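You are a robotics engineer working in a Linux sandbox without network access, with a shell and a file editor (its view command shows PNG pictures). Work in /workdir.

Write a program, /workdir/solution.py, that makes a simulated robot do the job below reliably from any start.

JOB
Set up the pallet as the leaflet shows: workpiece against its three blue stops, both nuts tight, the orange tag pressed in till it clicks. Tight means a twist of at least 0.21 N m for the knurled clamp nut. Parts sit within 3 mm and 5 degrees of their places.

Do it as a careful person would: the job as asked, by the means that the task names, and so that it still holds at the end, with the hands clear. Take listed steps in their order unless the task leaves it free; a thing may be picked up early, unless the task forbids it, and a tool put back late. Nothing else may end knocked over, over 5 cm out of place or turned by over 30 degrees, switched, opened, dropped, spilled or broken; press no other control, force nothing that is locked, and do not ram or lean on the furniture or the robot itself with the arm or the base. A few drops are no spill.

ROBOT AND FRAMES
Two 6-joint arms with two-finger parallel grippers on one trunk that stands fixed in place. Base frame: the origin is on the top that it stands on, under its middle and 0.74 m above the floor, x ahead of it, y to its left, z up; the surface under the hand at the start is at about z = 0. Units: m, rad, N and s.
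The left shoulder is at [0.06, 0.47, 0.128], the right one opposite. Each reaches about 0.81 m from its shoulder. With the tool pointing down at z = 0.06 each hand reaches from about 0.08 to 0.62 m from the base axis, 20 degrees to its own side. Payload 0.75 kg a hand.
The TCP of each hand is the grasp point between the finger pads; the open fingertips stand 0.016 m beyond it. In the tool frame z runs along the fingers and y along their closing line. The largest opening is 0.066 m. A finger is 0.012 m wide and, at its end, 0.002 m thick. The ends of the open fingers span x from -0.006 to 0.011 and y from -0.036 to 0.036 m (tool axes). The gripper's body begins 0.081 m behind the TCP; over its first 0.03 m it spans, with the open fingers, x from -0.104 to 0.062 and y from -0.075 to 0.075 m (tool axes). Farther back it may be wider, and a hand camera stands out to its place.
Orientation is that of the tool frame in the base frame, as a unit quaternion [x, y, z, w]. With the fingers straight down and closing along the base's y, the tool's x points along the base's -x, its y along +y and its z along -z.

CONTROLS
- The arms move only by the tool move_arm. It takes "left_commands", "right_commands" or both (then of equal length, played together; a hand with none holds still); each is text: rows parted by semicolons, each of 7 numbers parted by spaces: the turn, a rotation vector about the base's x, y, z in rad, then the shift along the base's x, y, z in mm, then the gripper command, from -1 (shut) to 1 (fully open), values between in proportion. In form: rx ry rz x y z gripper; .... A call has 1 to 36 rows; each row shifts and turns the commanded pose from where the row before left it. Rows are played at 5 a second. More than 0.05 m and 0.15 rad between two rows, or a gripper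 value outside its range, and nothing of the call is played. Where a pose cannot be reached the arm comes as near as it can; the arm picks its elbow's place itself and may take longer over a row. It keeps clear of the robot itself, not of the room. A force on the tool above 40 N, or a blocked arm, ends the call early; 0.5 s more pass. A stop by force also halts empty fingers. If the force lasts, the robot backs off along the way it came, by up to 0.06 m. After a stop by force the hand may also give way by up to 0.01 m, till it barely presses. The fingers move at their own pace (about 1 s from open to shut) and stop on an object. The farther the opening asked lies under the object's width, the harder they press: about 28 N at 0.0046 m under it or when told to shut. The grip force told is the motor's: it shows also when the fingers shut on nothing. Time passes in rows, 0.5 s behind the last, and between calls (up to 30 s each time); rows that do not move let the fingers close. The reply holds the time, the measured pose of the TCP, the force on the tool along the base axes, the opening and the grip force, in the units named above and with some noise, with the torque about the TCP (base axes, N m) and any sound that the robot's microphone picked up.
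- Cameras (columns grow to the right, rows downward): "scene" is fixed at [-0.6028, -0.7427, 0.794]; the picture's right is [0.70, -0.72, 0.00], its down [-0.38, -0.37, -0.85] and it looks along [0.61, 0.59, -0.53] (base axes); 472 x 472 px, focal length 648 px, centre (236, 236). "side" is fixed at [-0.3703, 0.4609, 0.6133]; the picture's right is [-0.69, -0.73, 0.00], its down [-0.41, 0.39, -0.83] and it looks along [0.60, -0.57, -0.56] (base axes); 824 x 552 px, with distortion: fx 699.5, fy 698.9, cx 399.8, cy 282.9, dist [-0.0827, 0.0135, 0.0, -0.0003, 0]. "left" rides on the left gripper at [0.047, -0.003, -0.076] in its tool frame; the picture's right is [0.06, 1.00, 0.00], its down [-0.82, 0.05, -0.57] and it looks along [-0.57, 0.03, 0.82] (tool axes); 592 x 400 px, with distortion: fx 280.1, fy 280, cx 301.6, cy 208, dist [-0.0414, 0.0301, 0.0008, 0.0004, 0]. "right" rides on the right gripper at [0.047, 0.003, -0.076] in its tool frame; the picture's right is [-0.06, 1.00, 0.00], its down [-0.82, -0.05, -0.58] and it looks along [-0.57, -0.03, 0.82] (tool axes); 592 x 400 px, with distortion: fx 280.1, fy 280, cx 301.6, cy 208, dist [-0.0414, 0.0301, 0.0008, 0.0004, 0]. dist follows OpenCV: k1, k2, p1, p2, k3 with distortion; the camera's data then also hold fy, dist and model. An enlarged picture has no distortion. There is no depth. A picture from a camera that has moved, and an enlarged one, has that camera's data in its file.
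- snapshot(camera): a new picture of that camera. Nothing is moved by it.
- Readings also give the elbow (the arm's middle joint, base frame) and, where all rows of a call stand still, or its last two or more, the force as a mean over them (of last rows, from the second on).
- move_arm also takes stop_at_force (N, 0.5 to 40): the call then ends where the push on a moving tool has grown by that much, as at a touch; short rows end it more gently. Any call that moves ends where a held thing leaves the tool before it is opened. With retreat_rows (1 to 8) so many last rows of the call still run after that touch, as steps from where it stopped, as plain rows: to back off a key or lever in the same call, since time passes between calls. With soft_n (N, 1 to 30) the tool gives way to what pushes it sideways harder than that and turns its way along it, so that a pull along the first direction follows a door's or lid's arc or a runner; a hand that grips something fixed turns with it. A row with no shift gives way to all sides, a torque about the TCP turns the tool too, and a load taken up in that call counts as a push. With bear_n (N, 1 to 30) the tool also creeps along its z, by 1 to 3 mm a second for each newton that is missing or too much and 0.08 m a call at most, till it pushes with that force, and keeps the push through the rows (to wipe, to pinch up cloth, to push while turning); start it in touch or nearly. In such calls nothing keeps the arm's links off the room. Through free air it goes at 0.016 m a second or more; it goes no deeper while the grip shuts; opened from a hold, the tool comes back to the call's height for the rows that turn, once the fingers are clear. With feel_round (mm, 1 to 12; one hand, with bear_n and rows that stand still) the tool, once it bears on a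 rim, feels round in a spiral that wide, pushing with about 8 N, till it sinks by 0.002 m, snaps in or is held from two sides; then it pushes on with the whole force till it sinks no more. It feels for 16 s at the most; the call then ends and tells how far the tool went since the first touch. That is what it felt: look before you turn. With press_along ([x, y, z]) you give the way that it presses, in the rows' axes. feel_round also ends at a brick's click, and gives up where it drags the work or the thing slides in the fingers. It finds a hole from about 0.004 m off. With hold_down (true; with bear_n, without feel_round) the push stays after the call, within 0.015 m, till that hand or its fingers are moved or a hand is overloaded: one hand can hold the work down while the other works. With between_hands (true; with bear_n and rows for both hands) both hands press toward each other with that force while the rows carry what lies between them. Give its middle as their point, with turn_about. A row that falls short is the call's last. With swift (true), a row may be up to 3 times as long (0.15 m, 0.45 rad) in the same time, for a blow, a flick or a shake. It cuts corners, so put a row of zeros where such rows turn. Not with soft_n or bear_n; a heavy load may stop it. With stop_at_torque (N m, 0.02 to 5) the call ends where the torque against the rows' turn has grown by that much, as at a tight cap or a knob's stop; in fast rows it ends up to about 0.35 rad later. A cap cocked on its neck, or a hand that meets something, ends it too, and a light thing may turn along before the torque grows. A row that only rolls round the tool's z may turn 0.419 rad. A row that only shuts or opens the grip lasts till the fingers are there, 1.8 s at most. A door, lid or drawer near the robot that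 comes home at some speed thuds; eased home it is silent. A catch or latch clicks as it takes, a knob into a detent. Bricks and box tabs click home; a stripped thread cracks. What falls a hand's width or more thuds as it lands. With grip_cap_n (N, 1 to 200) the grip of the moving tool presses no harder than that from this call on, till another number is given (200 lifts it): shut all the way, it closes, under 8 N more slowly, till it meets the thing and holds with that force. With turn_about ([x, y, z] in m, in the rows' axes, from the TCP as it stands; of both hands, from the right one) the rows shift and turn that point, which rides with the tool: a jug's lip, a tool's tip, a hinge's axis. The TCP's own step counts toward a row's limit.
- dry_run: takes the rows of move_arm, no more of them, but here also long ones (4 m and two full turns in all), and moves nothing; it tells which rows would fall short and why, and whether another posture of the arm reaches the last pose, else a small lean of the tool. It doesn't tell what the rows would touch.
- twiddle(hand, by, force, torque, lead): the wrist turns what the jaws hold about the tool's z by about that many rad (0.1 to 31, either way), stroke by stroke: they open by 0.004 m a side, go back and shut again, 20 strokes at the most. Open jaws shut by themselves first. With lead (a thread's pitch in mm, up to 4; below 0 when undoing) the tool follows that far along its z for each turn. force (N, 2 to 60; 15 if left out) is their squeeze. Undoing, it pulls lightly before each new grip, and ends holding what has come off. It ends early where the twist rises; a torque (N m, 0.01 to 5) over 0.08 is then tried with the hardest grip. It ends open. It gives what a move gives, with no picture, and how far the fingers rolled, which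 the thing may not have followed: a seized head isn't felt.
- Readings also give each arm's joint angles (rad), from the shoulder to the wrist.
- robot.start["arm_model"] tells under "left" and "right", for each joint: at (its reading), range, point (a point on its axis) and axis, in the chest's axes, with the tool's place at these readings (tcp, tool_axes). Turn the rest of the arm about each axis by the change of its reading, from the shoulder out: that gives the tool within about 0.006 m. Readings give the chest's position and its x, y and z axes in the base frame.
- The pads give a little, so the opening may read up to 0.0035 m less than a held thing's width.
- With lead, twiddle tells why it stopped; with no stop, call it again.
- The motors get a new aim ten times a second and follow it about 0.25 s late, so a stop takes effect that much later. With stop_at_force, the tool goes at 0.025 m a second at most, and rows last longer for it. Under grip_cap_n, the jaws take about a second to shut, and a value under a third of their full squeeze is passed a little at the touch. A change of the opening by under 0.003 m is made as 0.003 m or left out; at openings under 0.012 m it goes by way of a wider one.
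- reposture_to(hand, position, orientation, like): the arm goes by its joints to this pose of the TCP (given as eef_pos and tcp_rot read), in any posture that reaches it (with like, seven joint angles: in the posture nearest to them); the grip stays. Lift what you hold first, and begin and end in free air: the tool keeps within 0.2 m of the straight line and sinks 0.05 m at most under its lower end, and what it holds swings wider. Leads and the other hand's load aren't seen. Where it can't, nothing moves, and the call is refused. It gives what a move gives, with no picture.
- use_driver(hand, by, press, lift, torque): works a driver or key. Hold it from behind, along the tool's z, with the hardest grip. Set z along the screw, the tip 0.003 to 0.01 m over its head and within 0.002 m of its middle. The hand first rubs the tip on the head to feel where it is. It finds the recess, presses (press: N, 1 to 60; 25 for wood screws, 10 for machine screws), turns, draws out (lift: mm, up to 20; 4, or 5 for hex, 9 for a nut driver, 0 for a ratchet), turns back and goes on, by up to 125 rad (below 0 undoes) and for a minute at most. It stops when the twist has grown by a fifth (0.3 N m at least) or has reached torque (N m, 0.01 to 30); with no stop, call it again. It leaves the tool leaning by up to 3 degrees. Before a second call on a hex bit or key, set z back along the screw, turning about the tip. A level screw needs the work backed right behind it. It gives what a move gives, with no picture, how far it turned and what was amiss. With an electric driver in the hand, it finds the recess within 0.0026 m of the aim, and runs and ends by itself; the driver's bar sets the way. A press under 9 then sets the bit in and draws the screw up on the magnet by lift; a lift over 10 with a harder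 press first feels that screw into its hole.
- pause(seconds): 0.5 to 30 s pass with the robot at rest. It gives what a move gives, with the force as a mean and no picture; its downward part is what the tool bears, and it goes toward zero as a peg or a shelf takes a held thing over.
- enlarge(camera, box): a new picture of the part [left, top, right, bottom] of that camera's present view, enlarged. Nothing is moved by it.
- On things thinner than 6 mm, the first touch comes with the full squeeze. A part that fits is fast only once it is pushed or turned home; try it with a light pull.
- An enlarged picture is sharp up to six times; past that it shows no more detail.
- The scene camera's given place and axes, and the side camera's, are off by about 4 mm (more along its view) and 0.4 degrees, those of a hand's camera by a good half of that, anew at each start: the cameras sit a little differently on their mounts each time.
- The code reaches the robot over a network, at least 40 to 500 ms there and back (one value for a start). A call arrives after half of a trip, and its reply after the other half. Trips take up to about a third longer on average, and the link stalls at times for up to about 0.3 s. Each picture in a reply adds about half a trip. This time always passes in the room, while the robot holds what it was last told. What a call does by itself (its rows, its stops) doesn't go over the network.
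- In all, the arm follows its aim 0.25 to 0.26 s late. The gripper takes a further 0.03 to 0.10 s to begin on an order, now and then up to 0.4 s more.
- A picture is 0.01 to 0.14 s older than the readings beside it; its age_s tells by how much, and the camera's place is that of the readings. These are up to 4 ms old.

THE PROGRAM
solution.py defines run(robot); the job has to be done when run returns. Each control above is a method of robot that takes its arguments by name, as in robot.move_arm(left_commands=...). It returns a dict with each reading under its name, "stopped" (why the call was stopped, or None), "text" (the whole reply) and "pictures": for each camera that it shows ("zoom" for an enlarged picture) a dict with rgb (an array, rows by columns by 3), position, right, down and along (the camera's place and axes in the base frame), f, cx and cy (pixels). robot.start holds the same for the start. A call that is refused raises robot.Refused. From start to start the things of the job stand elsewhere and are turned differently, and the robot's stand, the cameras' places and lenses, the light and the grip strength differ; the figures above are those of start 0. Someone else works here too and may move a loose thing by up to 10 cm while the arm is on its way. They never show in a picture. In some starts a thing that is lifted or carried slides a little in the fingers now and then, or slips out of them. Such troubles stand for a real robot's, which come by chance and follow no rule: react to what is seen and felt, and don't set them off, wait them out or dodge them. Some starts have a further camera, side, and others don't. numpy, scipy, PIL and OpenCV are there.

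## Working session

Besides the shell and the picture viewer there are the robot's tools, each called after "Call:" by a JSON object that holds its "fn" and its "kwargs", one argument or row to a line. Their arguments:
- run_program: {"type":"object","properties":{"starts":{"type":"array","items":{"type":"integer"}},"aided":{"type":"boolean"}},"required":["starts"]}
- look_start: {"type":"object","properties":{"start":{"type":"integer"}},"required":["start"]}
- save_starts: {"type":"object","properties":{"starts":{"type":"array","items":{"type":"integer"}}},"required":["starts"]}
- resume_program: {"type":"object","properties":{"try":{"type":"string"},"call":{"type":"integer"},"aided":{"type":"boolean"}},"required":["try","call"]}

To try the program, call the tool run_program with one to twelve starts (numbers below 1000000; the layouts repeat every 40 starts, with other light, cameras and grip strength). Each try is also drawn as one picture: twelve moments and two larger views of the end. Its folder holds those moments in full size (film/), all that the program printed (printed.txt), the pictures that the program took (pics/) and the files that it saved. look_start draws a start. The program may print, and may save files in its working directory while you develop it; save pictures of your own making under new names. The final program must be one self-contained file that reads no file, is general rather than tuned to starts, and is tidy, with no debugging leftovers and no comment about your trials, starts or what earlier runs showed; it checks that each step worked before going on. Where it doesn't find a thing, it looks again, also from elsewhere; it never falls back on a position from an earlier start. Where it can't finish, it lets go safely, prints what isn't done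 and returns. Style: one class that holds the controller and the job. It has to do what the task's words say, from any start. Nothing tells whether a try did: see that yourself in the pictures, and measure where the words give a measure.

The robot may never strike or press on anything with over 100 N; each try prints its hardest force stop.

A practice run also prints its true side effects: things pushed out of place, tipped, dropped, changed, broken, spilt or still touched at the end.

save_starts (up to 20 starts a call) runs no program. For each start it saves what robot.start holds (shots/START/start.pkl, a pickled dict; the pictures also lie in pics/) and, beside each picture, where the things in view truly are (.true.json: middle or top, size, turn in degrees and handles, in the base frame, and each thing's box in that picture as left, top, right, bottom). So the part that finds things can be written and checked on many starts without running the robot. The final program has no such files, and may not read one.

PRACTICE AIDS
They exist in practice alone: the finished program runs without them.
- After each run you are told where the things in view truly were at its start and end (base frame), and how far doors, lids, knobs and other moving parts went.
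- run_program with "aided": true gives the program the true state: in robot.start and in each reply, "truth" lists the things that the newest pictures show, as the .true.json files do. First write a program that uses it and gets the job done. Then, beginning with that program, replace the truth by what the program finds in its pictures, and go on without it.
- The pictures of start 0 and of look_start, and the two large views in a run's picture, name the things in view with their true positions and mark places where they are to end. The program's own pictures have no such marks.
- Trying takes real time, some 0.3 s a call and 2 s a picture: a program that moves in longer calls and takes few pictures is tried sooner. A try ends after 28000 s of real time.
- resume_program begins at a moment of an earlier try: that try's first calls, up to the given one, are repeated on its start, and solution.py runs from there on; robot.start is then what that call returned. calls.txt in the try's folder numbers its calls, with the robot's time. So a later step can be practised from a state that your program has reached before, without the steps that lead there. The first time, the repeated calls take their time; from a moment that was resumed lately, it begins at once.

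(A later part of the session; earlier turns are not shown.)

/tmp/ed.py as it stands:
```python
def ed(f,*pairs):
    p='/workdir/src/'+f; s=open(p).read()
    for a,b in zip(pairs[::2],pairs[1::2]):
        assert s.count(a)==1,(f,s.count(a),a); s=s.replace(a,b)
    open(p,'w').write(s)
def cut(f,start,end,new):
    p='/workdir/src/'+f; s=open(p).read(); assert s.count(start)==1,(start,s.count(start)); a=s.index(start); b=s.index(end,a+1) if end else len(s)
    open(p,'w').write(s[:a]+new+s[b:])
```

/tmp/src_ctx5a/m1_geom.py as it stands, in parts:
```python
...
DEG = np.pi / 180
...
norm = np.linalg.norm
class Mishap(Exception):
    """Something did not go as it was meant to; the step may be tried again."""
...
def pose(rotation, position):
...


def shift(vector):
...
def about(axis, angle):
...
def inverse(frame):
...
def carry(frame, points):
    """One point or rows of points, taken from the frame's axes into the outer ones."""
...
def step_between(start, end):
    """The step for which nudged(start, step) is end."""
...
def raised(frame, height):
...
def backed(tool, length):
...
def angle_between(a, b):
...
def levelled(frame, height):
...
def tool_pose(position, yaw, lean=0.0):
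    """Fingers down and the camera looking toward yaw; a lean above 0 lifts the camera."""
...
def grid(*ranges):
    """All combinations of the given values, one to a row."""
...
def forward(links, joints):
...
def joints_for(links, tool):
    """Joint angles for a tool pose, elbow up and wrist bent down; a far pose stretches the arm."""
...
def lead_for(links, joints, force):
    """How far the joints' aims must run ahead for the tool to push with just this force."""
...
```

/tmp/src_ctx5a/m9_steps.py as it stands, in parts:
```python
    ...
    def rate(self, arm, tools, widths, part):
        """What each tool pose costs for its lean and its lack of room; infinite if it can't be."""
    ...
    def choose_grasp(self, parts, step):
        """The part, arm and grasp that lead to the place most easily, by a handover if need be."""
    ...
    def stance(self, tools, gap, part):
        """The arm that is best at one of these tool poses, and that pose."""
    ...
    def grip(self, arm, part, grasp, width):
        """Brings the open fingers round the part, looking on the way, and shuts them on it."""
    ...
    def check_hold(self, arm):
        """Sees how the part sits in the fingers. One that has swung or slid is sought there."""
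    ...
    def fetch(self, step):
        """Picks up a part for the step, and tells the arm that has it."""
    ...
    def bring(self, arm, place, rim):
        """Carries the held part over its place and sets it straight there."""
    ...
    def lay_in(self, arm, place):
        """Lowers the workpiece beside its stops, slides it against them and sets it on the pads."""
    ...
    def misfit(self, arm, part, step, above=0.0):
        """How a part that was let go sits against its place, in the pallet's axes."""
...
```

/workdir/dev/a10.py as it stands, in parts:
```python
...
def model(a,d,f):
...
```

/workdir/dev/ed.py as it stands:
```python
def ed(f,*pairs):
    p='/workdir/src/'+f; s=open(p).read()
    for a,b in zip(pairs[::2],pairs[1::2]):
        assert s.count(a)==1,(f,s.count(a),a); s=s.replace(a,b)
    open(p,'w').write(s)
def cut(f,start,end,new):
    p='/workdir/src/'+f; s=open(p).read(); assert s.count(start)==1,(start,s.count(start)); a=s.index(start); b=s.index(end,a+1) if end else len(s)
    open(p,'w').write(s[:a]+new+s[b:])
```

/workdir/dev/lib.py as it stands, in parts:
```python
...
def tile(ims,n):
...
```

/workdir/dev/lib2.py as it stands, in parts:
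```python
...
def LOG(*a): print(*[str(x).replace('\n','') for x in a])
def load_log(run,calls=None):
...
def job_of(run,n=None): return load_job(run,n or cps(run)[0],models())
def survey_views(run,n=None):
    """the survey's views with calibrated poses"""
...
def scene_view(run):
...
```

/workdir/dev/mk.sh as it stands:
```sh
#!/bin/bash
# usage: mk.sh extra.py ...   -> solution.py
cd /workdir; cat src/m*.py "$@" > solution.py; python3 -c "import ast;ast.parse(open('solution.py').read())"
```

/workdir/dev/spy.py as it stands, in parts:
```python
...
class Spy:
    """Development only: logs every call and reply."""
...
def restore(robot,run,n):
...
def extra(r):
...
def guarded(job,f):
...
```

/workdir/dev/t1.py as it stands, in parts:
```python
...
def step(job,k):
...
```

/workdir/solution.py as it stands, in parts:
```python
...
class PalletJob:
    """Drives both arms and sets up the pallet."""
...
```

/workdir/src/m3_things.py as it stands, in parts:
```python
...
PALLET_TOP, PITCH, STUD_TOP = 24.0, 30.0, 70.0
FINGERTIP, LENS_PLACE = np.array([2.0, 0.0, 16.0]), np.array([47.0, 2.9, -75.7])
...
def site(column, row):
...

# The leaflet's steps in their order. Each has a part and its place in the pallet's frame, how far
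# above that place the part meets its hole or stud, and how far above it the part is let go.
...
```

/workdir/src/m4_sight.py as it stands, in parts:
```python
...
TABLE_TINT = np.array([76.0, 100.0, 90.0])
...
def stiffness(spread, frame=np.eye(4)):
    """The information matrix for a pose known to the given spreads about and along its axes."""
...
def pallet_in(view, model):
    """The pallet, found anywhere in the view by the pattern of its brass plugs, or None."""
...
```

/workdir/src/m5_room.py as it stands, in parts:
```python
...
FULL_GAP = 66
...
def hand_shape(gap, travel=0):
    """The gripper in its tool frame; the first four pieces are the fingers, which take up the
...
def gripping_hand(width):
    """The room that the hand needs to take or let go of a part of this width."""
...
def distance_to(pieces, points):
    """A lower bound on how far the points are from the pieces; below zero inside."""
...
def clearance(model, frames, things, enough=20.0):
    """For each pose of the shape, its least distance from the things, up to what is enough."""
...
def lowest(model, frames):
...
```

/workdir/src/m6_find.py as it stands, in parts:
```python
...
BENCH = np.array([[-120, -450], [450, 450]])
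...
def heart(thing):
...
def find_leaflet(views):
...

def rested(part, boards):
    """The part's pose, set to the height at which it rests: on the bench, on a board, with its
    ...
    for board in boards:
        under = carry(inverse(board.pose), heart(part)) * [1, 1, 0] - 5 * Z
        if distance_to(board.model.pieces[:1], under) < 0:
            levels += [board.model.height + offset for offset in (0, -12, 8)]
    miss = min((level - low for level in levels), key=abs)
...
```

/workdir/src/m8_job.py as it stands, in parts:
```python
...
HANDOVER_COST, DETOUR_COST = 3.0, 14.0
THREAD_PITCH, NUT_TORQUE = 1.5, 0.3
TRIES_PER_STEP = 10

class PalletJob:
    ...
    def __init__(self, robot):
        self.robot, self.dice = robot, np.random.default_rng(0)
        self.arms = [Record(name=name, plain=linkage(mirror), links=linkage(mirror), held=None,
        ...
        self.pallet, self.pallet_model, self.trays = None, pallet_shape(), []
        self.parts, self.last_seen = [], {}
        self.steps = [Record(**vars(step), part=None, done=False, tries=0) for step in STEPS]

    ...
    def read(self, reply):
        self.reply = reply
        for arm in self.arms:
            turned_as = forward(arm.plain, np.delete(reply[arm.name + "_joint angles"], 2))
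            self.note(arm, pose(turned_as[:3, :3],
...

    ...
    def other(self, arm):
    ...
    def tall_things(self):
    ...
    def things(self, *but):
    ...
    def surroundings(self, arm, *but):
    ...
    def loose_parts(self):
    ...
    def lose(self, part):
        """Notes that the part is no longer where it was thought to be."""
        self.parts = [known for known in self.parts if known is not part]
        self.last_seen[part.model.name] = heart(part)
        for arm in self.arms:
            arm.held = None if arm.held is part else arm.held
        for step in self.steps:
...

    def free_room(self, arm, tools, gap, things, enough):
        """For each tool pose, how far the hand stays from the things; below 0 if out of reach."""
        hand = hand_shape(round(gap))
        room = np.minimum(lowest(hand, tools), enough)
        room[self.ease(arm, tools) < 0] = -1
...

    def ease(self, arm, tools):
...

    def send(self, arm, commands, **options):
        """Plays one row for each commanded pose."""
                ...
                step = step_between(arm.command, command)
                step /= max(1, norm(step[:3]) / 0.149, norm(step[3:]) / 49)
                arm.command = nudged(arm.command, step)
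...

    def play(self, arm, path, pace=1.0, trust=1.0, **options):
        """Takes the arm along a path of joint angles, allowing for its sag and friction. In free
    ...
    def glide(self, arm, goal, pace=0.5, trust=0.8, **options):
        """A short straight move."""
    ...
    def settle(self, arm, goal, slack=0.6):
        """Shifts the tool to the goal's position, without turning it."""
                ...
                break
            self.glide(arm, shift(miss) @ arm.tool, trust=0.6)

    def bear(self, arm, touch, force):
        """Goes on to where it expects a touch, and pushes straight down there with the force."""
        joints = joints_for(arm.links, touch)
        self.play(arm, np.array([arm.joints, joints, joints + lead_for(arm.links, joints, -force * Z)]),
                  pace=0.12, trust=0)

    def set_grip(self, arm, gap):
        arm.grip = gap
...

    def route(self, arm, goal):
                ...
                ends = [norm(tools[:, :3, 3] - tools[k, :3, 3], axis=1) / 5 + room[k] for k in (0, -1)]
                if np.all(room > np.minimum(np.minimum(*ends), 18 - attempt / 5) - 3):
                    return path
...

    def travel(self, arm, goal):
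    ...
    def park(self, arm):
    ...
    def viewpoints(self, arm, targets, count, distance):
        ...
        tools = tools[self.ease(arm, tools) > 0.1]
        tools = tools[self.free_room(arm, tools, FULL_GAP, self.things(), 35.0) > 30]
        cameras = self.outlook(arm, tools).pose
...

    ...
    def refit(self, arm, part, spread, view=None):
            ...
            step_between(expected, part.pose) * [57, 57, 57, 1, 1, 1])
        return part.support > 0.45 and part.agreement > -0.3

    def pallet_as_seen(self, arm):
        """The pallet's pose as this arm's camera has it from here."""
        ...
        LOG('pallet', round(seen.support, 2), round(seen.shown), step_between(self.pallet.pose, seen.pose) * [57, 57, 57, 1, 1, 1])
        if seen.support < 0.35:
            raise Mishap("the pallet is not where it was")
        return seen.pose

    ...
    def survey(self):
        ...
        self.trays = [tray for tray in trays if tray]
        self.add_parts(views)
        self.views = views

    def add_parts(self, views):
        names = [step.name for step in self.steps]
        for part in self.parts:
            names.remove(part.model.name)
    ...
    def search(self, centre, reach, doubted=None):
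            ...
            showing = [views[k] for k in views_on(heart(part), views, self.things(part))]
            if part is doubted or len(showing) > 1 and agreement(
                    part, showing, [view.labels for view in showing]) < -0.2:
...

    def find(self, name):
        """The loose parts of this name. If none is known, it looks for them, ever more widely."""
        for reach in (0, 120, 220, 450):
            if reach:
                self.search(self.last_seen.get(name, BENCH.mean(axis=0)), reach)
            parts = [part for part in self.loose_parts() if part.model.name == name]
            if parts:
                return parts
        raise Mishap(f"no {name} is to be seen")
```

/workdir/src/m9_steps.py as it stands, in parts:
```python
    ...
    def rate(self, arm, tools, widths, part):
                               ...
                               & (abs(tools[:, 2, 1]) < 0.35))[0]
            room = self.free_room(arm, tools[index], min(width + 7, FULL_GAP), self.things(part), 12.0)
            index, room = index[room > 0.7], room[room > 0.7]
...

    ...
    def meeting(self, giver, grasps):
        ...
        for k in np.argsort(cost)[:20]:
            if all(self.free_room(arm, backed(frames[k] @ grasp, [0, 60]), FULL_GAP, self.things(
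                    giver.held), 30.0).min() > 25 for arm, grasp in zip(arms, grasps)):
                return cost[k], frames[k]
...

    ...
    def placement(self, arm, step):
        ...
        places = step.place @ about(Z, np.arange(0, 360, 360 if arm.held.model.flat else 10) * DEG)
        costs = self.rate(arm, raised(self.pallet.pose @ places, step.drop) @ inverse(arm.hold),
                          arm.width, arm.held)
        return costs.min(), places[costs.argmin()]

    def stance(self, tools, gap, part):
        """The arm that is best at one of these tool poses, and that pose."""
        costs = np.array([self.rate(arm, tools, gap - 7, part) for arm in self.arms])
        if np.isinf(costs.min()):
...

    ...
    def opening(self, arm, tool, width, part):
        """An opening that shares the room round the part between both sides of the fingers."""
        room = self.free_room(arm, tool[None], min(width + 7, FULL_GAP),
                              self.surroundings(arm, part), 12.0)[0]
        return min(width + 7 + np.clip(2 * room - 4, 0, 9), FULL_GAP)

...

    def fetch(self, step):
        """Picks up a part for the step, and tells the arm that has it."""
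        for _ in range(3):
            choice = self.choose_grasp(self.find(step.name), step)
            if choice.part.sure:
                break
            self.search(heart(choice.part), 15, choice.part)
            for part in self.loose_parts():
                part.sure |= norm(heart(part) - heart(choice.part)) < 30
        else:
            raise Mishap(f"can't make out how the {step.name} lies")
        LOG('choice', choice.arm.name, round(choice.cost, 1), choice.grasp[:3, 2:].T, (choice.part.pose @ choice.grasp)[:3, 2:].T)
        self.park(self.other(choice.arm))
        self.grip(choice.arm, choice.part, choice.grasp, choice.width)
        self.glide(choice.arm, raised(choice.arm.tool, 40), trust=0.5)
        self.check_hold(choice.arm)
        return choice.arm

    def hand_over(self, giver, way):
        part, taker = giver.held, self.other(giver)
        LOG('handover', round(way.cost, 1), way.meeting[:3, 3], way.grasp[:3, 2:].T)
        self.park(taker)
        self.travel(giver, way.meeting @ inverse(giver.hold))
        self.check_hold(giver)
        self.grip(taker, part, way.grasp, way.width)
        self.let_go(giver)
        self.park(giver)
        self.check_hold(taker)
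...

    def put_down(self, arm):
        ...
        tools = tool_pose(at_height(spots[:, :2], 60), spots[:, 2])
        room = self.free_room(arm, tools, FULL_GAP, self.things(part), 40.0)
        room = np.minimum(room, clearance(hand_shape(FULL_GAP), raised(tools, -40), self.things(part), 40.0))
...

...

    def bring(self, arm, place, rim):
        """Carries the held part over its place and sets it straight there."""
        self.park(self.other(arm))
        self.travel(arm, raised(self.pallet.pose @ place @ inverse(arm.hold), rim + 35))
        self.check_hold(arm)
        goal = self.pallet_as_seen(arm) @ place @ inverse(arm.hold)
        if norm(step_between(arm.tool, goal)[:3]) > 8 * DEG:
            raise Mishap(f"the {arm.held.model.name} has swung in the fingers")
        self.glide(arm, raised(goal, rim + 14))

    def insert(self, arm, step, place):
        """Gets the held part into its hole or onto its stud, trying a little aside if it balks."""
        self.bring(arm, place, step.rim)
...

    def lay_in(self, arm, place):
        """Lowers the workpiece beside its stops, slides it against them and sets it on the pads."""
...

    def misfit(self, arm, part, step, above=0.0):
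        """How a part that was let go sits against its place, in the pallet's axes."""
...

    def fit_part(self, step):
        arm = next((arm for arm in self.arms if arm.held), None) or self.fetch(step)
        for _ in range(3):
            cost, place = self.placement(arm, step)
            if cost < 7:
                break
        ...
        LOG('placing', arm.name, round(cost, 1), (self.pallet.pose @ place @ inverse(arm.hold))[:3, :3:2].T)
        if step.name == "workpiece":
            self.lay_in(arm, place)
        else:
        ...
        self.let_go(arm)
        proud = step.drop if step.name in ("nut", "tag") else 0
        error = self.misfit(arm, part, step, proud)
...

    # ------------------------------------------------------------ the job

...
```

View /tmp/a.png

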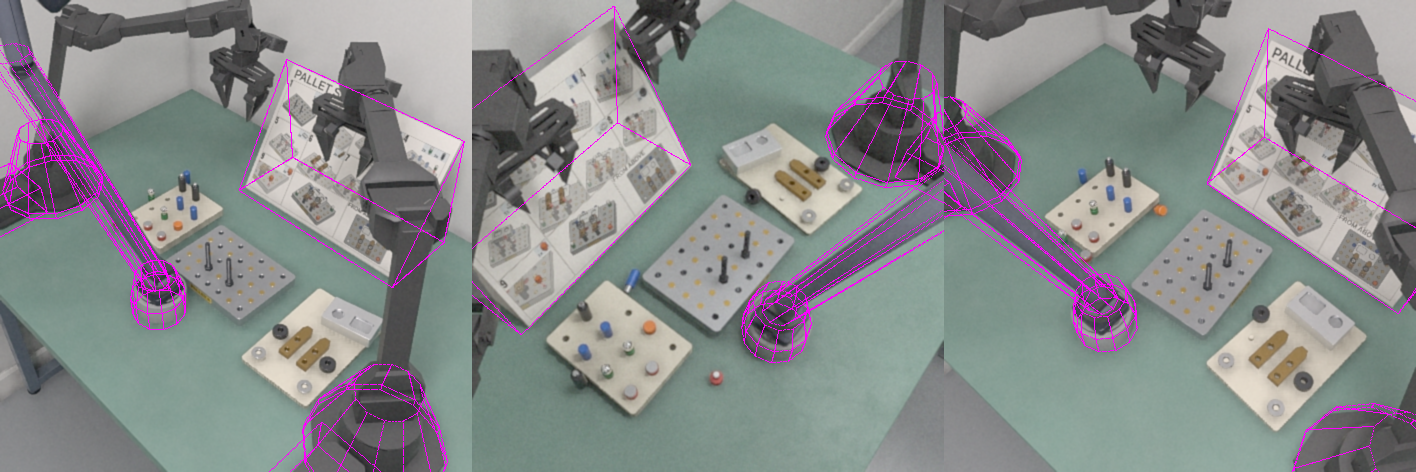

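```bash
cd /workdir && python3 - <<'E'
exec(open('dev/ed.py').read())
ed('m8_job.py',
'THREAD_PITCH, NUT_TORQUE = 1.5, 0.3\n','THREAD_LEAD, NUT_TORQUE = 1.5 / (2 * np.pi), 0.36  # mm for each rad; N m with the wrist\'s friction\n',
'self.parts, self.last_seen = [], {}','self.parts, self.last_seen, self.unsearched = [], {}, []',
'''        self.reply = reply
''','''        self.reply = reply
        self.clicked |= any(word in str(reply.get("heard")) for word in ("snap", "click"))
''',
'self.robot, self.dice = robot, np.random.default_rng(0)','self.robot, self.dice, self.clicked = robot, np.random.default_rng(0), False',
'''        self.last_seen[part.model.name] = heart(part)
''','''        self.last_seen[part.model.name] = heart(part)
        self.unsearched.append(part.model.name)
''',
'''    def free_room(self, arm, tools, gap, things, enough):
        """For each tool pose, how far the hand stays from the things; below 0 if out of reach."""
        hand = hand_shape(round(gap))
''','''    def move_pallet(self, frame):
        for part in [step.part for step in self.steps if step.part] + [self.pallet]:
            part.pose = frame @ inverse(self.pallet.pose) @ part.pose

    def free_room(self, arm, tools, hand, things, enough):
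        """For each tool pose, how far the hand stays from the things; below 0 if out of reach."""
''',
'''    def send(self, arm, commands, **options):''','''    def send(self, arm, commands, most_turn=0.149, **options):''',
'norm(step[:3]) / 0.149, norm','norm(step[:3]) / most_turn, norm',
'''            self.glide(arm, shift(miss) @ arm.tool, trust=0.6)
''','''            self.glide(arm, shift(miss) @ arm.tool, trust=0.6)
            if norm(self.reply[arm.name + "_ft_force"][:2]) > 13:
                raise Mishap(f"something is in the way of the {arm.name} hand")
''',
'''    def set_grip(self''','''    def roll(self, arm, angle, pace=0.41, **options):
        """Turns the tool about its own axis by the wrist's last joint alone."""
        angles = np.linspace(0, angle, 2 + int(abs(angle) / pace))
        self.send(arm, list(arm.command @ about(Z, np.r_[angles[1:], angle, angle])), 0.418, **options)

    def set_grip(self''',
'''                if np.all(room > np.minimum(np.minimum(*ends), 18 - attempt / 5) - 3):''',
'''                if room[-1] > -1 and np.all(room > np.minimum(np.minimum(*ends), 18 - attempt / 5) - 3):''',
'self.free_room(arm, tools, FULL_GAP, self.things(), 35.0)','self.free_room(arm, tools, hand_shape(FULL_GAP), self.things(), 35.0)',
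'return part.support > 0.45 and part.agreement > -0.3','return part.support > 0.45 and part.support + part.agreement > 0.25',
'''        if seen.support < 0.35:
            raise Mishap("the pallet is not where it was")
''','''        if seen.support < 0.55:
            seen = pallet_in(view, self.pallet_model)
        if seen is None:
            raise Mishap("the pallet is not where it was")
        if norm((seen.pose - self.pallet.pose)[:2, 3]) > 2:
            self.move_pallet(levelled(seen.pose, PALLET_TOP))
''',
'''            if part is doubted or len''','''            if part is doubted or len''')
cut('m8_job.py','    def find(self, name):',None,'''    def find(self, name):
        """The loose parts of this name. If none is known, it looks for them, ever more widely.
        What was lost lately is sought first, as it may lie in the way."""
        while self.unsearched:
            self.search(self.last_seen[self.unsearched.pop()], 110)
        for reach in (0, 220, 450):
            if reach:
                self.search(self.last_seen.get(name, BENCH.mean(axis=0)), reach)
            parts = [part for part in self.loose_parts() if part.model.name == name]
            if parts:
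                return parts
        raise Mishap(f"no {name} is to be seen")
''')
ed('m8_job.py','''        self.add_parts(views)

    def find(''','''        self.add_parts(views)
        names = [part.model.name for part in self.parts]
        self.unsearched = [name for name in self.unsearched
                           if names.count(name) < [step.name for step in STEPS].count(name)]

    def find(''')
ed('m9_steps.py',
'self.free_room(arm, tools[index], min(width + 7, FULL_GAP), self.things(part), 12.0)','self.free_room(arm, tools[index], gripping_hand(width), self.things(part), 12.0)',
'''backed(frames[k] @ grasp, [0, 60]), FULL_GAP, self.things(
                    giver.held), 30.0).min()''','''backed(frames[k] @ grasp, [0, 60]), hand_shape(FULL_GAP),
                                  self.things(giver.held), 30.0).min()''',
'''        costs = self.rate(arm, raised(self.pallet.pose @ places, step.drop) @ inverse(arm.hold),
                          arm.width, arm.held)
        return costs.min(), places[costs.argmin()]
''','''        costs = self.rate(arm, raised(self.pallet.pose @ places, step.drop) @ inverse(arm.hold),
                          arm.width, arm.held)
        best = np.argmin(costs + self.dice.uniform(0, 0.01 + step.tries, len(costs)))
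        return costs[best], places[best]
''',
'''    def stance(self, tools, gap, part):''','''    def stance(self, tools, width, part):''','self.rate(arm, tools, gap - 7, part)','self.rate(arm, tools, width, part)',
'''        room = self.free_room(arm, tool[None], min(width + 7, FULL_GAP),
                              self.surroundings(arm, part), 12.0)[0]''','''        room = self.free_room(arm, tool[None], gripping_hand(width), self.surroundings(arm, part), 12.0)[0]''',
'self.free_room(arm, tools, FULL_GAP, self.things(part), 40.0)','self.free_room(arm, tools, hand_shape(FULL_GAP), self.things(part), 40.0)')
cut('m9_steps.py','    def fetch(self','    def hand_over','''    def fetch(self, step):
        """Picks up a part for the step, one that is astray on the pallet first, and tells the
        arm that has it; or None if such a part is in its place already."""
        for _ in range(4):
            parts = self.find(step.name)
            astray = [part for part in parts if rests_on(part, self.pallet)]
            for part in astray:
                if part.sure and sits_right(step, inverse(self.pallet.pose) @ part.pose):
                    step.part = part
                    return None
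            choice = None if all(part.sure for part in astray) else Record(part=astray[0])
            choice = choice or self.choose_grasp(astray or parts, step)
            if choice.part.sure:
                break
            self.search(heart(choice.part), 15, choice.part)
            for part in self.loose_parts():
                part.sure |= norm(heart(part) - heart(choice.part)) < 30
        else:
            raise Mishap(f"can't make out how the {step.name} lies")
        LOG('choice', choice.arm.name, round(choice.cost, 1), choice.grasp[:3, 2:].T, (choice.part.pose @ choice.grasp)[:3, 2:].T)
        self.park(self.other(choice.arm))
        self.grip(choice.arm, choice.part, choice.grasp, choice.width)
        self.glide(choice.arm, raised(choice.arm.tool, 40), trust=0.5)
        self.check_hold(choice.arm)
        return choice.arm

''')
cut('m9_steps.py','    def bring(self','    def insert','''    def bring(self, arm, place, rim):
        """Carries the held part high over its place, looks, and brings it down upright."""
        self.park(self.other(arm))
        self.travel(arm, raised(self.pallet.pose @ place @ inverse(arm.hold),
                                max(rim + 35, STUD_TOP + 15 - place[2, 3])))
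        self.check_hold(arm)
        goal = self.pallet_as_seen(arm) @ place @ inverse(arm.hold)
        if norm(step_between(arm.tool, goal)[:3]) > 8 * DEG:
            raise Mishap(f"the {arm.held.model.name} has swung in the fingers")
        self.travel(arm, raised(goal, rim + 14))

''')
cut('m9_steps.py','    def misfit(self','    def fit_part','''    def inspect(self, arm, part, step, above=0.0):
        """The pose, in the pallet's frame, of a part that should be so far above its place."""
        pallet = self.pallet_as_seen(arm)
        part.pose = raised(pallet @ step.place, above)
        loose = [1e-3, 1e-3, 0.05, 2, 2, 0.3] if part.model.flat else [0.01, 0.01, 1e-3, 0.3, 0.3, 3]
        if not self.refit(arm, part, stiffness(loose, part.pose)):
            self.lose(part)
            raise Mishap(f"the {step.name} is not in its place")
        found = inverse(pallet) @ part.pose
        part.pose = self.pallet.pose @ found
        LOG('misfit', step.name, step_between(step.place, found) * [57, 57, 57, 1, 1, 1])
        return found

    def height_of(self, step):
        return (step.part.pose - self.pallet.pose @ step.place)[2, 3]

''')
ed('m9_steps.py','''        arm = next((arm for arm in self.arms if arm.held), None) or self.fetch(step)
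''','''        arm = next((arm for arm in self.arms if arm.held), None) or self.fetch(step)
        if arm is None:
            return
''')
cut('m9_steps.py','        proud = step.drop if','    # ------------------------------------------------------------ the job','''        if not sits_right(step, self.inspect(arm, part, step, step.proud)):
            part.sure = False
            raise Mishap(f"the {step.name} does not sit right")
        step.part = part

    def swing_room(self, arm, part):
        """Tool poses over the nut, from the start to the end of the longest stroke there is
        room for."""
        joints = np.tile(joints_for(arm.links, tool_pose(carry(part.pose, 22 * Z), 0)), (29, 1))
        joints[:, 5] = np.linspace(-2.7, 2.7, 29) * arm.plain.mirror
        tools = forward(arm.links, joints)
        free = np.min([self.free_room(arm, raised(tools, -lower), hand_shape(40), self.things(part), 5.0)
                       for lower in (0, (part.pose[2, 3] - PALLET_TOP) - 55)], axis=0) > 3
        free &= clearance(hand_shape(40), tools, self.tall_things()) > 12
        return max(np.split(tools[free], np.nonzero(np.diff(np.nonzero(free)[0]) > 1)[0] + 1), key=len)

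    def tighten(self, step):
        """Runs the nut down its stud stroke by stroke, till it takes the full torque."""
        part = step.part
        arm, tools = max(((arm, self.swing_room(arm, part)) for arm in self.arms[::-1]),
                         key=lambda way: len(way[1]))
        if len(tools) < 6:
            raise Mishap("no room to turn the nut")
        stroke = (len(tools) - 1) * 5.4 / 28
        LOG('stroke', arm.name, stroke)
        self.park(self.other(arm))
        arm.grip = 40
        self.travel(arm, raised(tools[0], 20))
        for _ in range(int(70 / stroke)):
            self.inspect(arm, part, step, self.height_of(step))
            over = pose(tools[0, :3, :3], carry(part.pose, 22 * Z))
            if angle_between(arm.tool[:3, 2], -Z) > 1.5 * DEG or arm.tool[2, 3] > over[2, 3] + 5:
                self.glide(arm, over)
            self.settle(arm, over, 1.0)
            start = arm.joints[5]
            tight = self.turn_nut(arm, stroke)
            self.set_grip(arm, 40)
            turned_by = (arm.joints[5] - start) * arm.plain.mirror
            part.pose = raised(part.pose, -min(THREAD_LEAD * turned_by, max(self.height_of(step), 0)))
            if tight:
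                self.glide(arm, backed(arm.tool, 30), trust=0.5)
                if self.inspect(arm, part, step, self.height_of(step))[2, 3] < step.place[2, 3] + 2:
                    return
                raise Mishap("the nut binds before it is down")
            self.roll(arm, -turned_by)
        raise Mishap("the nut won't come tight")

    def turn_nut(self, arm, stroke):
        """One stroke; tells whether the nut came to bear the full torque in it."""
        self.set_grip(arm, 0)
        if arm.gap < 20:
            raise Mishap("the nut is not in the grip")
        end = arm.joints[5] * arm.plain.mirror + stroke
        self.send(arm, [raised(arm.command, -THREAD_LEAD * stroke)])
        try:
            self.roll(arm, stroke, stop_at_torque=0.15)
        except Mishap:
            LOG('snug', self.reply['stopped'])
            if "torque" not in self.reply["stopped"]:
                raise
        for _ in range(14):
            torque = -self.reply[arm.name + "_ft_torque"] @ arm.reading[:3, 2] if False else -np.dot(self.reply[arm.name + "_ft_torque"], arm.reading[:3, 2])
            LOG('twist', round(torque, 2), arm.joints[5].round(3), arm.tool[:3, 3], self.reply[arm.name + "_ft_force"], round(arm.gap, 1))
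            if torque > NUT_TORQUE or arm.joints[5] * arm.plain.mirror > end - 0.08:
                break
            self.roll(arm, 0.1)
        return torque > NUT_TORQUE

    def press_home(self, step):
        """Pushes on the tag with shut fingers, harder and harder, till it clicks."""
        part = step.part
        yaw, lean = grid(np.arange(0, 360, 15), (-20, -10, 0, 10, 20)).T * DEG
        tips = shift([-3.5, 0, -FINGERTIP[2]])
        arm, tool = self.stance(tool_pose(carry(part.pose, 14 * Z), yaw, lean) @ tips, 16, part)
        arm.grip = 23
        self.travel(arm, raised(tool, 30))
        self.inspect(arm, part, step, self.height_of(step))
        touch = pose(tool[:3, :3], carry(part.pose, 14 * Z)) @ tips
        self.set_grip(arm, 0)
        self.glide(arm, raised(touch, 8))
        self.settle(arm, raised(touch, 3), 1.0)
        for force in (10, 16, 22, 28, 34):
            self.bear(arm, touch, force)
            LOG('press', force, (arm.tool - touch)[:3, 3], self.reply[arm.name + "_ft_force"], extra(self.reply))
            if self.clicked:
                break
        self.glide(arm, raised(touch, 30), trust=0.5)
        self.set_grip(arm, 23)
        if self.inspect(arm, part, step)[2, 3] > (2 if self.clicked else 0.5):
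            raise Mishap("the tag won't click home")

''')
ed('m9_steps.py','''torque = -self.reply[arm.name + "_ft_torque"] @ arm.reading[:3, 2] if False else -np.dot(''','torque = -np.dot(',
'''        if step.name == "workpiece":
            self.lay_in(arm, place)''','''        self.clicked = False
        if step.name == "workpiece":
            self.lay_in(arm, place)''',
'''        joints = joints_for(arm.links, touch)
            self.send''' if False else 'def lay_in','def lay_in')
ed('m8_job.py','''        joints = joints_for(arm.links, touch)
        self.play(arm, np.array([arm.joints, joints, joints + lead_for(arm.links, joints, -force * Z)]),
                  pace=0.12, trust=0)''','''        joints = joints_for(arm.links, touch)
        pushing = joints + lead_for(arm.links, joints, -force * Z)
        self.play(arm, np.array([arm.joints, joints, pushing]), pace=0.12, trust=0)''')
cut('m3_things.py',"# The leaflet's steps",None,'''# The leaflet's steps in their order. Each has a part and its place in the pallet's frame, and how
# far above that place the part meets its hole or stud, is let go, and then comes to rest.
STEPS = [Record(name=name, place=shift([*site(*hole), height]) @ about(Z, spin * DEG), rim=rim,
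                drop=drop, proud=proud)
         for name, holes, height, spin, rim, drop, proud in (
             ("rest pad", [(4, 4), (3, 3), (5, 3)], 0, 0, 12, 0, 0),
             ("stop pin", [(3, 5), (5, 5), (2, 4)], 0, 0, 12, 0, 0),
             ("datum ball", [(7, 5), (1, 1)], 0, 0, 12, 0, 0),
             ("heel post", [(5, 1), (3, 1)], 0, 0, 12, 0, 0),
             ("workpiece", [(4 - 2 / PITCH, 3 + 23 / PITCH)], 14, 0, 0, 0, 0),
             ("strap", [(5, 2), (3, 2)], 38, 90, 32, 0, 0),
             ("washer", [(5, 2), (3, 2)], 50, 0, 20, 6, 0),
             ("nut", [(5, 2), (3, 2)], 55, 0, 15, 9, 9),
             ("tag", [(7, 1)], 0, 0, 12, 3, 2)) for hole in holes]


def sits_right(step, frame):
    """Whether a part with this pose in the pallet's frame is as it should be once let go."""
    x, y, z = (frame - step.place)[:3, 3]
    tilt = angle_between(frame[:3, 2], Z)
    spin = angle_between(frame[:3, 0], step.place[:3, 0]) * (step.name in ("workpiece", "strap"))
    if step.name == "workpiece" and max(x + 7 * spin, 30 * spin - y) > 0.7:
        return False
    return np.hypot(x, y) < 2.5 and z < step.proud + 2.2 and max(tilt, spin) < 3.5 * DEG
''')
ed('m6_find.py','''def rested(part, boards):''','''def rests_on(part, board):
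    under = carry(inverse(board.pose), heart(part)) * [1, 1, 0] - 5 * Z
    return distance_to(board.model.pieces[:1], under) < 0


def rested(part, boards):''','''        under = carry(inverse(board.pose), heart(part)) * [1, 1, 0] - 5 * Z
        if distance_to(board.model.pieces[:1], under) < 0:
''','''        if rests_on(part, board):
''')
E
cat > dev/t_resume.py <<'E'
def run(robot):
    job=restore(robot,RUN,CALL); job.clicked=False; job.unsearched=getattr(job,'unsearched',[]); job.read(robot.start)
    for a in job.arms:
        if a.tints and abs(a.tints[0][0]-.76)<.15: a.tints=[t/TABLE_TINT*100 for t in a.tints]
    guarded(job,job.work)
E
echo "RUN,CALL='030_start9',471" > /tmp/r.py; dev/mk.sh dev/spy.py /tmp/r.py dev/t_resume.py; cat > dev/e7.py <<'E'
exec(open('/workdir/dev/lib2.py').read())
for run,n in (('030_start9',552),('030_start10',636)):
    J=job_of(run,n); st=[s for s in J.steps if s.name=='nut'][0]; p=st.part; p.pose=raised(p.pose,9)
    for k in (0,1):
        print([ (a.name,len(J.swing_room(a,p))) for a in J.arms]); p.pose=J.pallet.pose@shift([-60,0,0])@inverse(J.pallet.pose)@p.pose
J=job_of('030_start4',338); st=J.steps[4]; P=[p for p in J.loose_parts() if p.model.name=='stop pin']; p=P[0]; g=p.model.grasps; print(heart(p),len(P))
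J.leaflet=find_leaflet(survey_views('030_start4')[1]+[scene_view('030_start4')])
for a in J.arms:
    T=p.pose@g.poses; ok=(angle_between(T[:,:3,2],-Z)<52*DEG)&(abs(T[:,2,1])<.35); e=J.ease(a,T)
    print(a.name,ok.sum(),(ok&(e>0)).sum())
    for k in np.nonzero(ok&(e>0)&(abs(T[:,2,1])<.13))[0][::3]:
        h=gripping_hand(g.widths[k]); print(g.widths[k],carry(g.poses[k],FINGERTIP),T[k,:3,2],'low %.1f'%lowest(h,T[k]),[(t.model.name,clearance(h,T[k],[t])[0].round(1)) for t in J.things(p) if clearance(h,T[k],[t])[0]<3])
E
python3 dev/e7.py | cut -c1-160 | head -50
```

```text
[('left', 0), ('right', 29)]
[('left', 0), ('right', 29)]
[('left', 29), ('right', 29)]
[('left', 22), ('right', 21)]
[239.84  74.06   8.11] 1
left 203 99
16 [ 8.46  0.   25.08] [ 0.19 -0.3  -0.93] low -3.6 [('pallet', np.float64(-6.5))]
16 [ 8.86  0.   20.44] [ 0.01  0.18 -0.98] low -2.3 [('pallet', np.float64(-6.4))]
16 [ 6.89  0.   16.21] [-0.17  0.62 -0.77] low -2.1 [('pallet', np.float64(-4.1)), ('stop pin', np.float64(-1.0))]
16 [ 5.  0. 24.] [ 0.07  0.02 -1.  ] low 2.1 [('pallet', np.float64(-5.0))]
16 [ 4.33  0.   21.5 ] [-0.11  0.48 -0.87] low 1.1 [('pallet', np.float64(-2.4))]
16 [4.92 0.   8.87] [ 0.14 -0.14 -0.98] low 0.9 [('pallet', np.float64(-2.6))]
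16 [4.7  0.   6.29] [-0.05  0.34 -0.94] low 1.1 [('pallet', np.float64(-6.4))]
10 [ 3.76  0.   -6.13] [ 0.19 -0.3  -0.93] low 1.1 [('pin tray', np.float64(-1.1))]
right 203 99
16 [ 9.  0. 22.] [ 0.07  0.02 -1.  ] low -1.9 [('pallet', np.float64(-6.6))]
16 [ 7.79  0.   17.5 ] [-0.11  0.48 -0.87] low -2.4 [('pallet', np.float64(-5.0))]
16 [ 5.79 -0.   15.11] [-0.22  0.73 -0.65] low -3.8 [('leaflet', np.float64(-0.8)), ('pallet', np.float64(-3.7)), ('stop pin', np.float64(-3.2))]
16 [ 8.46 -0.   18.92] [-0.05  0.34 -0.94] low -3.5 [('pallet', np.float64(-6.1))]
16 [ 5.  0. 24.] [ 0.07  0.02 -1.  ] low 2.1 [('pallet', np.float64(-5.0))]
16 [ 4.33  0.   21.5 ] [-0.11  0.48 -0.87] low 1.1 [('pallet', np.float64(-2.4))]
16 [ 3.21 -0.   20.17] [-0.22  0.73 -0.65] low -1.2 [('leaflet', np.float64(-0.9)), ('pallet', np.float64(-1.5)), ('stop pin', np.float64(2.4))]
16 [ 4.7  -0.   22.29] [-0.05  0.34 -0.94] low 0.2 [('pallet', np.float64(-4.1))]
16 [5. 0. 8.] [ 0.07  0.02 -1.  ] low 2.0 [('pallet', np.float64(-3.9))]
16 [4.33 0.   5.5 ] [-0.11  0.48 -0.87] low 0.9 [('pallet', np.float64(-6.7))]
16 [ 3.21 -0.    4.17] [-0.22  0.73 -0.65] low -1.3 [('pallet', np.float64(-6.7)), ('stop pin', np.float64(-9.9))]
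16 [ 4.7  -0.    6.29] [-0.05  0.34 -0.94] low 0.1 [('pallet', np.float64(-6.1))]
10 [ 4.   0.  -7.5] [ 0.07  0.02 -1.  ] low 3.1 [('pin tray', np.float64(-1.6))]
```

```bash
cd /workdir && cat > dev/t_resume.py <<'E'
def run(robot):
    if robot.start['clock']<1:
        job=PalletJob(Spy(robot)); guarded(job,job.survey if SURVEY_ONLY else job.work); return
    run,n=min(RESUME,key=lambda r:abs(r[2]-robot.start['clock']))[:2]
    job=restore(robot,run,n); job.clicked=False; job.unsearched=getattr(job,'unsearched',[]); job.read(robot.start)
    for a in job.arms:
        if a.tints and abs(a.tints[0][0]-.76)<.12: a.tints=[t/TABLE_TINT*100 for t in a.tints]
    guarded(job,job.work)
E
echo "SURVEY_ONLY=True; RESUME=[('030_start9',471,704)]" > /tmp/r.py; dev/mk.sh dev/spy.py /tmp/r.py dev/t_resume.py; python3 -m pyflakes solution.py 2>&1 | head; timeout 500 python3 dev/fake.py 10 2>&1 | tail -3
```

```text
python3.13: No module named pyflakes
Mishap: the pallet was not seen well enough

10 rows 329 cpu 4.3
```

Call:
{"fn": "resume_program", "kwargs": {
  "try": "030_start9",
  "call": 471
}}

```text
start 9: the program ran to its end; ended at 1141 s after 303 calls; force stops 0; side effects: none; picture: runs/031_start9/film.png
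truly, at the start (base frame, m): grid pallet middle [0.186, -0.066, 0.047], turned 3.0 degrees; rest pad middle [0.07, 0.114, 0.013], turned 33.0 degrees; rest pad middle [0.106, 0.175, 0.022], turned -90.0 degrees; rest pad middle [0.106, 0.129, 0.022], turned -90.0 degrees; stop pin middle [0.2, 0.255, 0.022], turned 77.0 degrees; stop pin middle [0.198, 0.175, 0.031], turned -90.0 degrees; stop pin middle [0.198, 0.129, 0.031], turned -90.0 degrees; heel post middle [0.244, 0.221, 0.038], turned -90.0 degrees; heel post middle [0.244, 0.175, 0.038], turned -90.0 degrees; datum ball middle [0.07, 0.174, 0.022], turned -95.0 degrees; datum ball middle [0.152, 0.175, 0.031], turned -90.0 degrees; aluminium workpiece middle [0.23, -0.277, 0.025], turned -97.0 degrees; strap clamp middle [0.135, -0.245, 0.019], turned -97.0 degrees; thick washer middle [0.07, -0.204, 0.023], turned -97.0 degrees; strap clamp middle [0.13, -0.284, 0.019], turned -97.0 degrees; thick washer middle [0.057, -0.308, 0.023], turned -97.0 degrees
truly, at the end (base frame, m): grid pallet middle [0.186, -0.066, 0.047], turned 3.0 degrees; rest pad middle [0.184, -0.036, 0.026], turned 164.0 degrees; rest pad middle [0.216, -0.064, 0.025], turned 65.0 degrees; rest pad middle [0.156, -0.068, 0.025], turned 36.0 degrees; stop pin middle [0.124, -0.039, 0.035], turned -142.0 degrees; stop pin middle [0.213, -0.004, 0.035], turned 78.0 degrees; stop pin middle [0.153, -0.007, 0.035], turned 81.0 degrees; heel post middle [0.219, -0.125, 0.042], turned -26.0 degrees; heel post middle [0.159, -0.128, 0.042], turned 100.0 degrees; datum ball middle [0.273, -0.002, 0.035], turned 91.0 degrees; datum ball middle [0.099, -0.13, 0.035], turned 103.0 degrees; aluminium workpiece middle [0.183, -0.043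, 0.05], turned 3.0 degrees; strap clamp middle [0.217, -0.096, 0.068], turned 3.0 degrees; thick washer middle [0.217, -0.095, 0.077], turned -43.0 degrees; strap clamp middle [0.157, -0.099, 0.068], turned 3.0 degrees; thick washer middle [0.157, -0.097, 0.077], turned -111.0 degrees
nut: the nut won't go in
tag: the tag won't go in
The pallet is set up.
```

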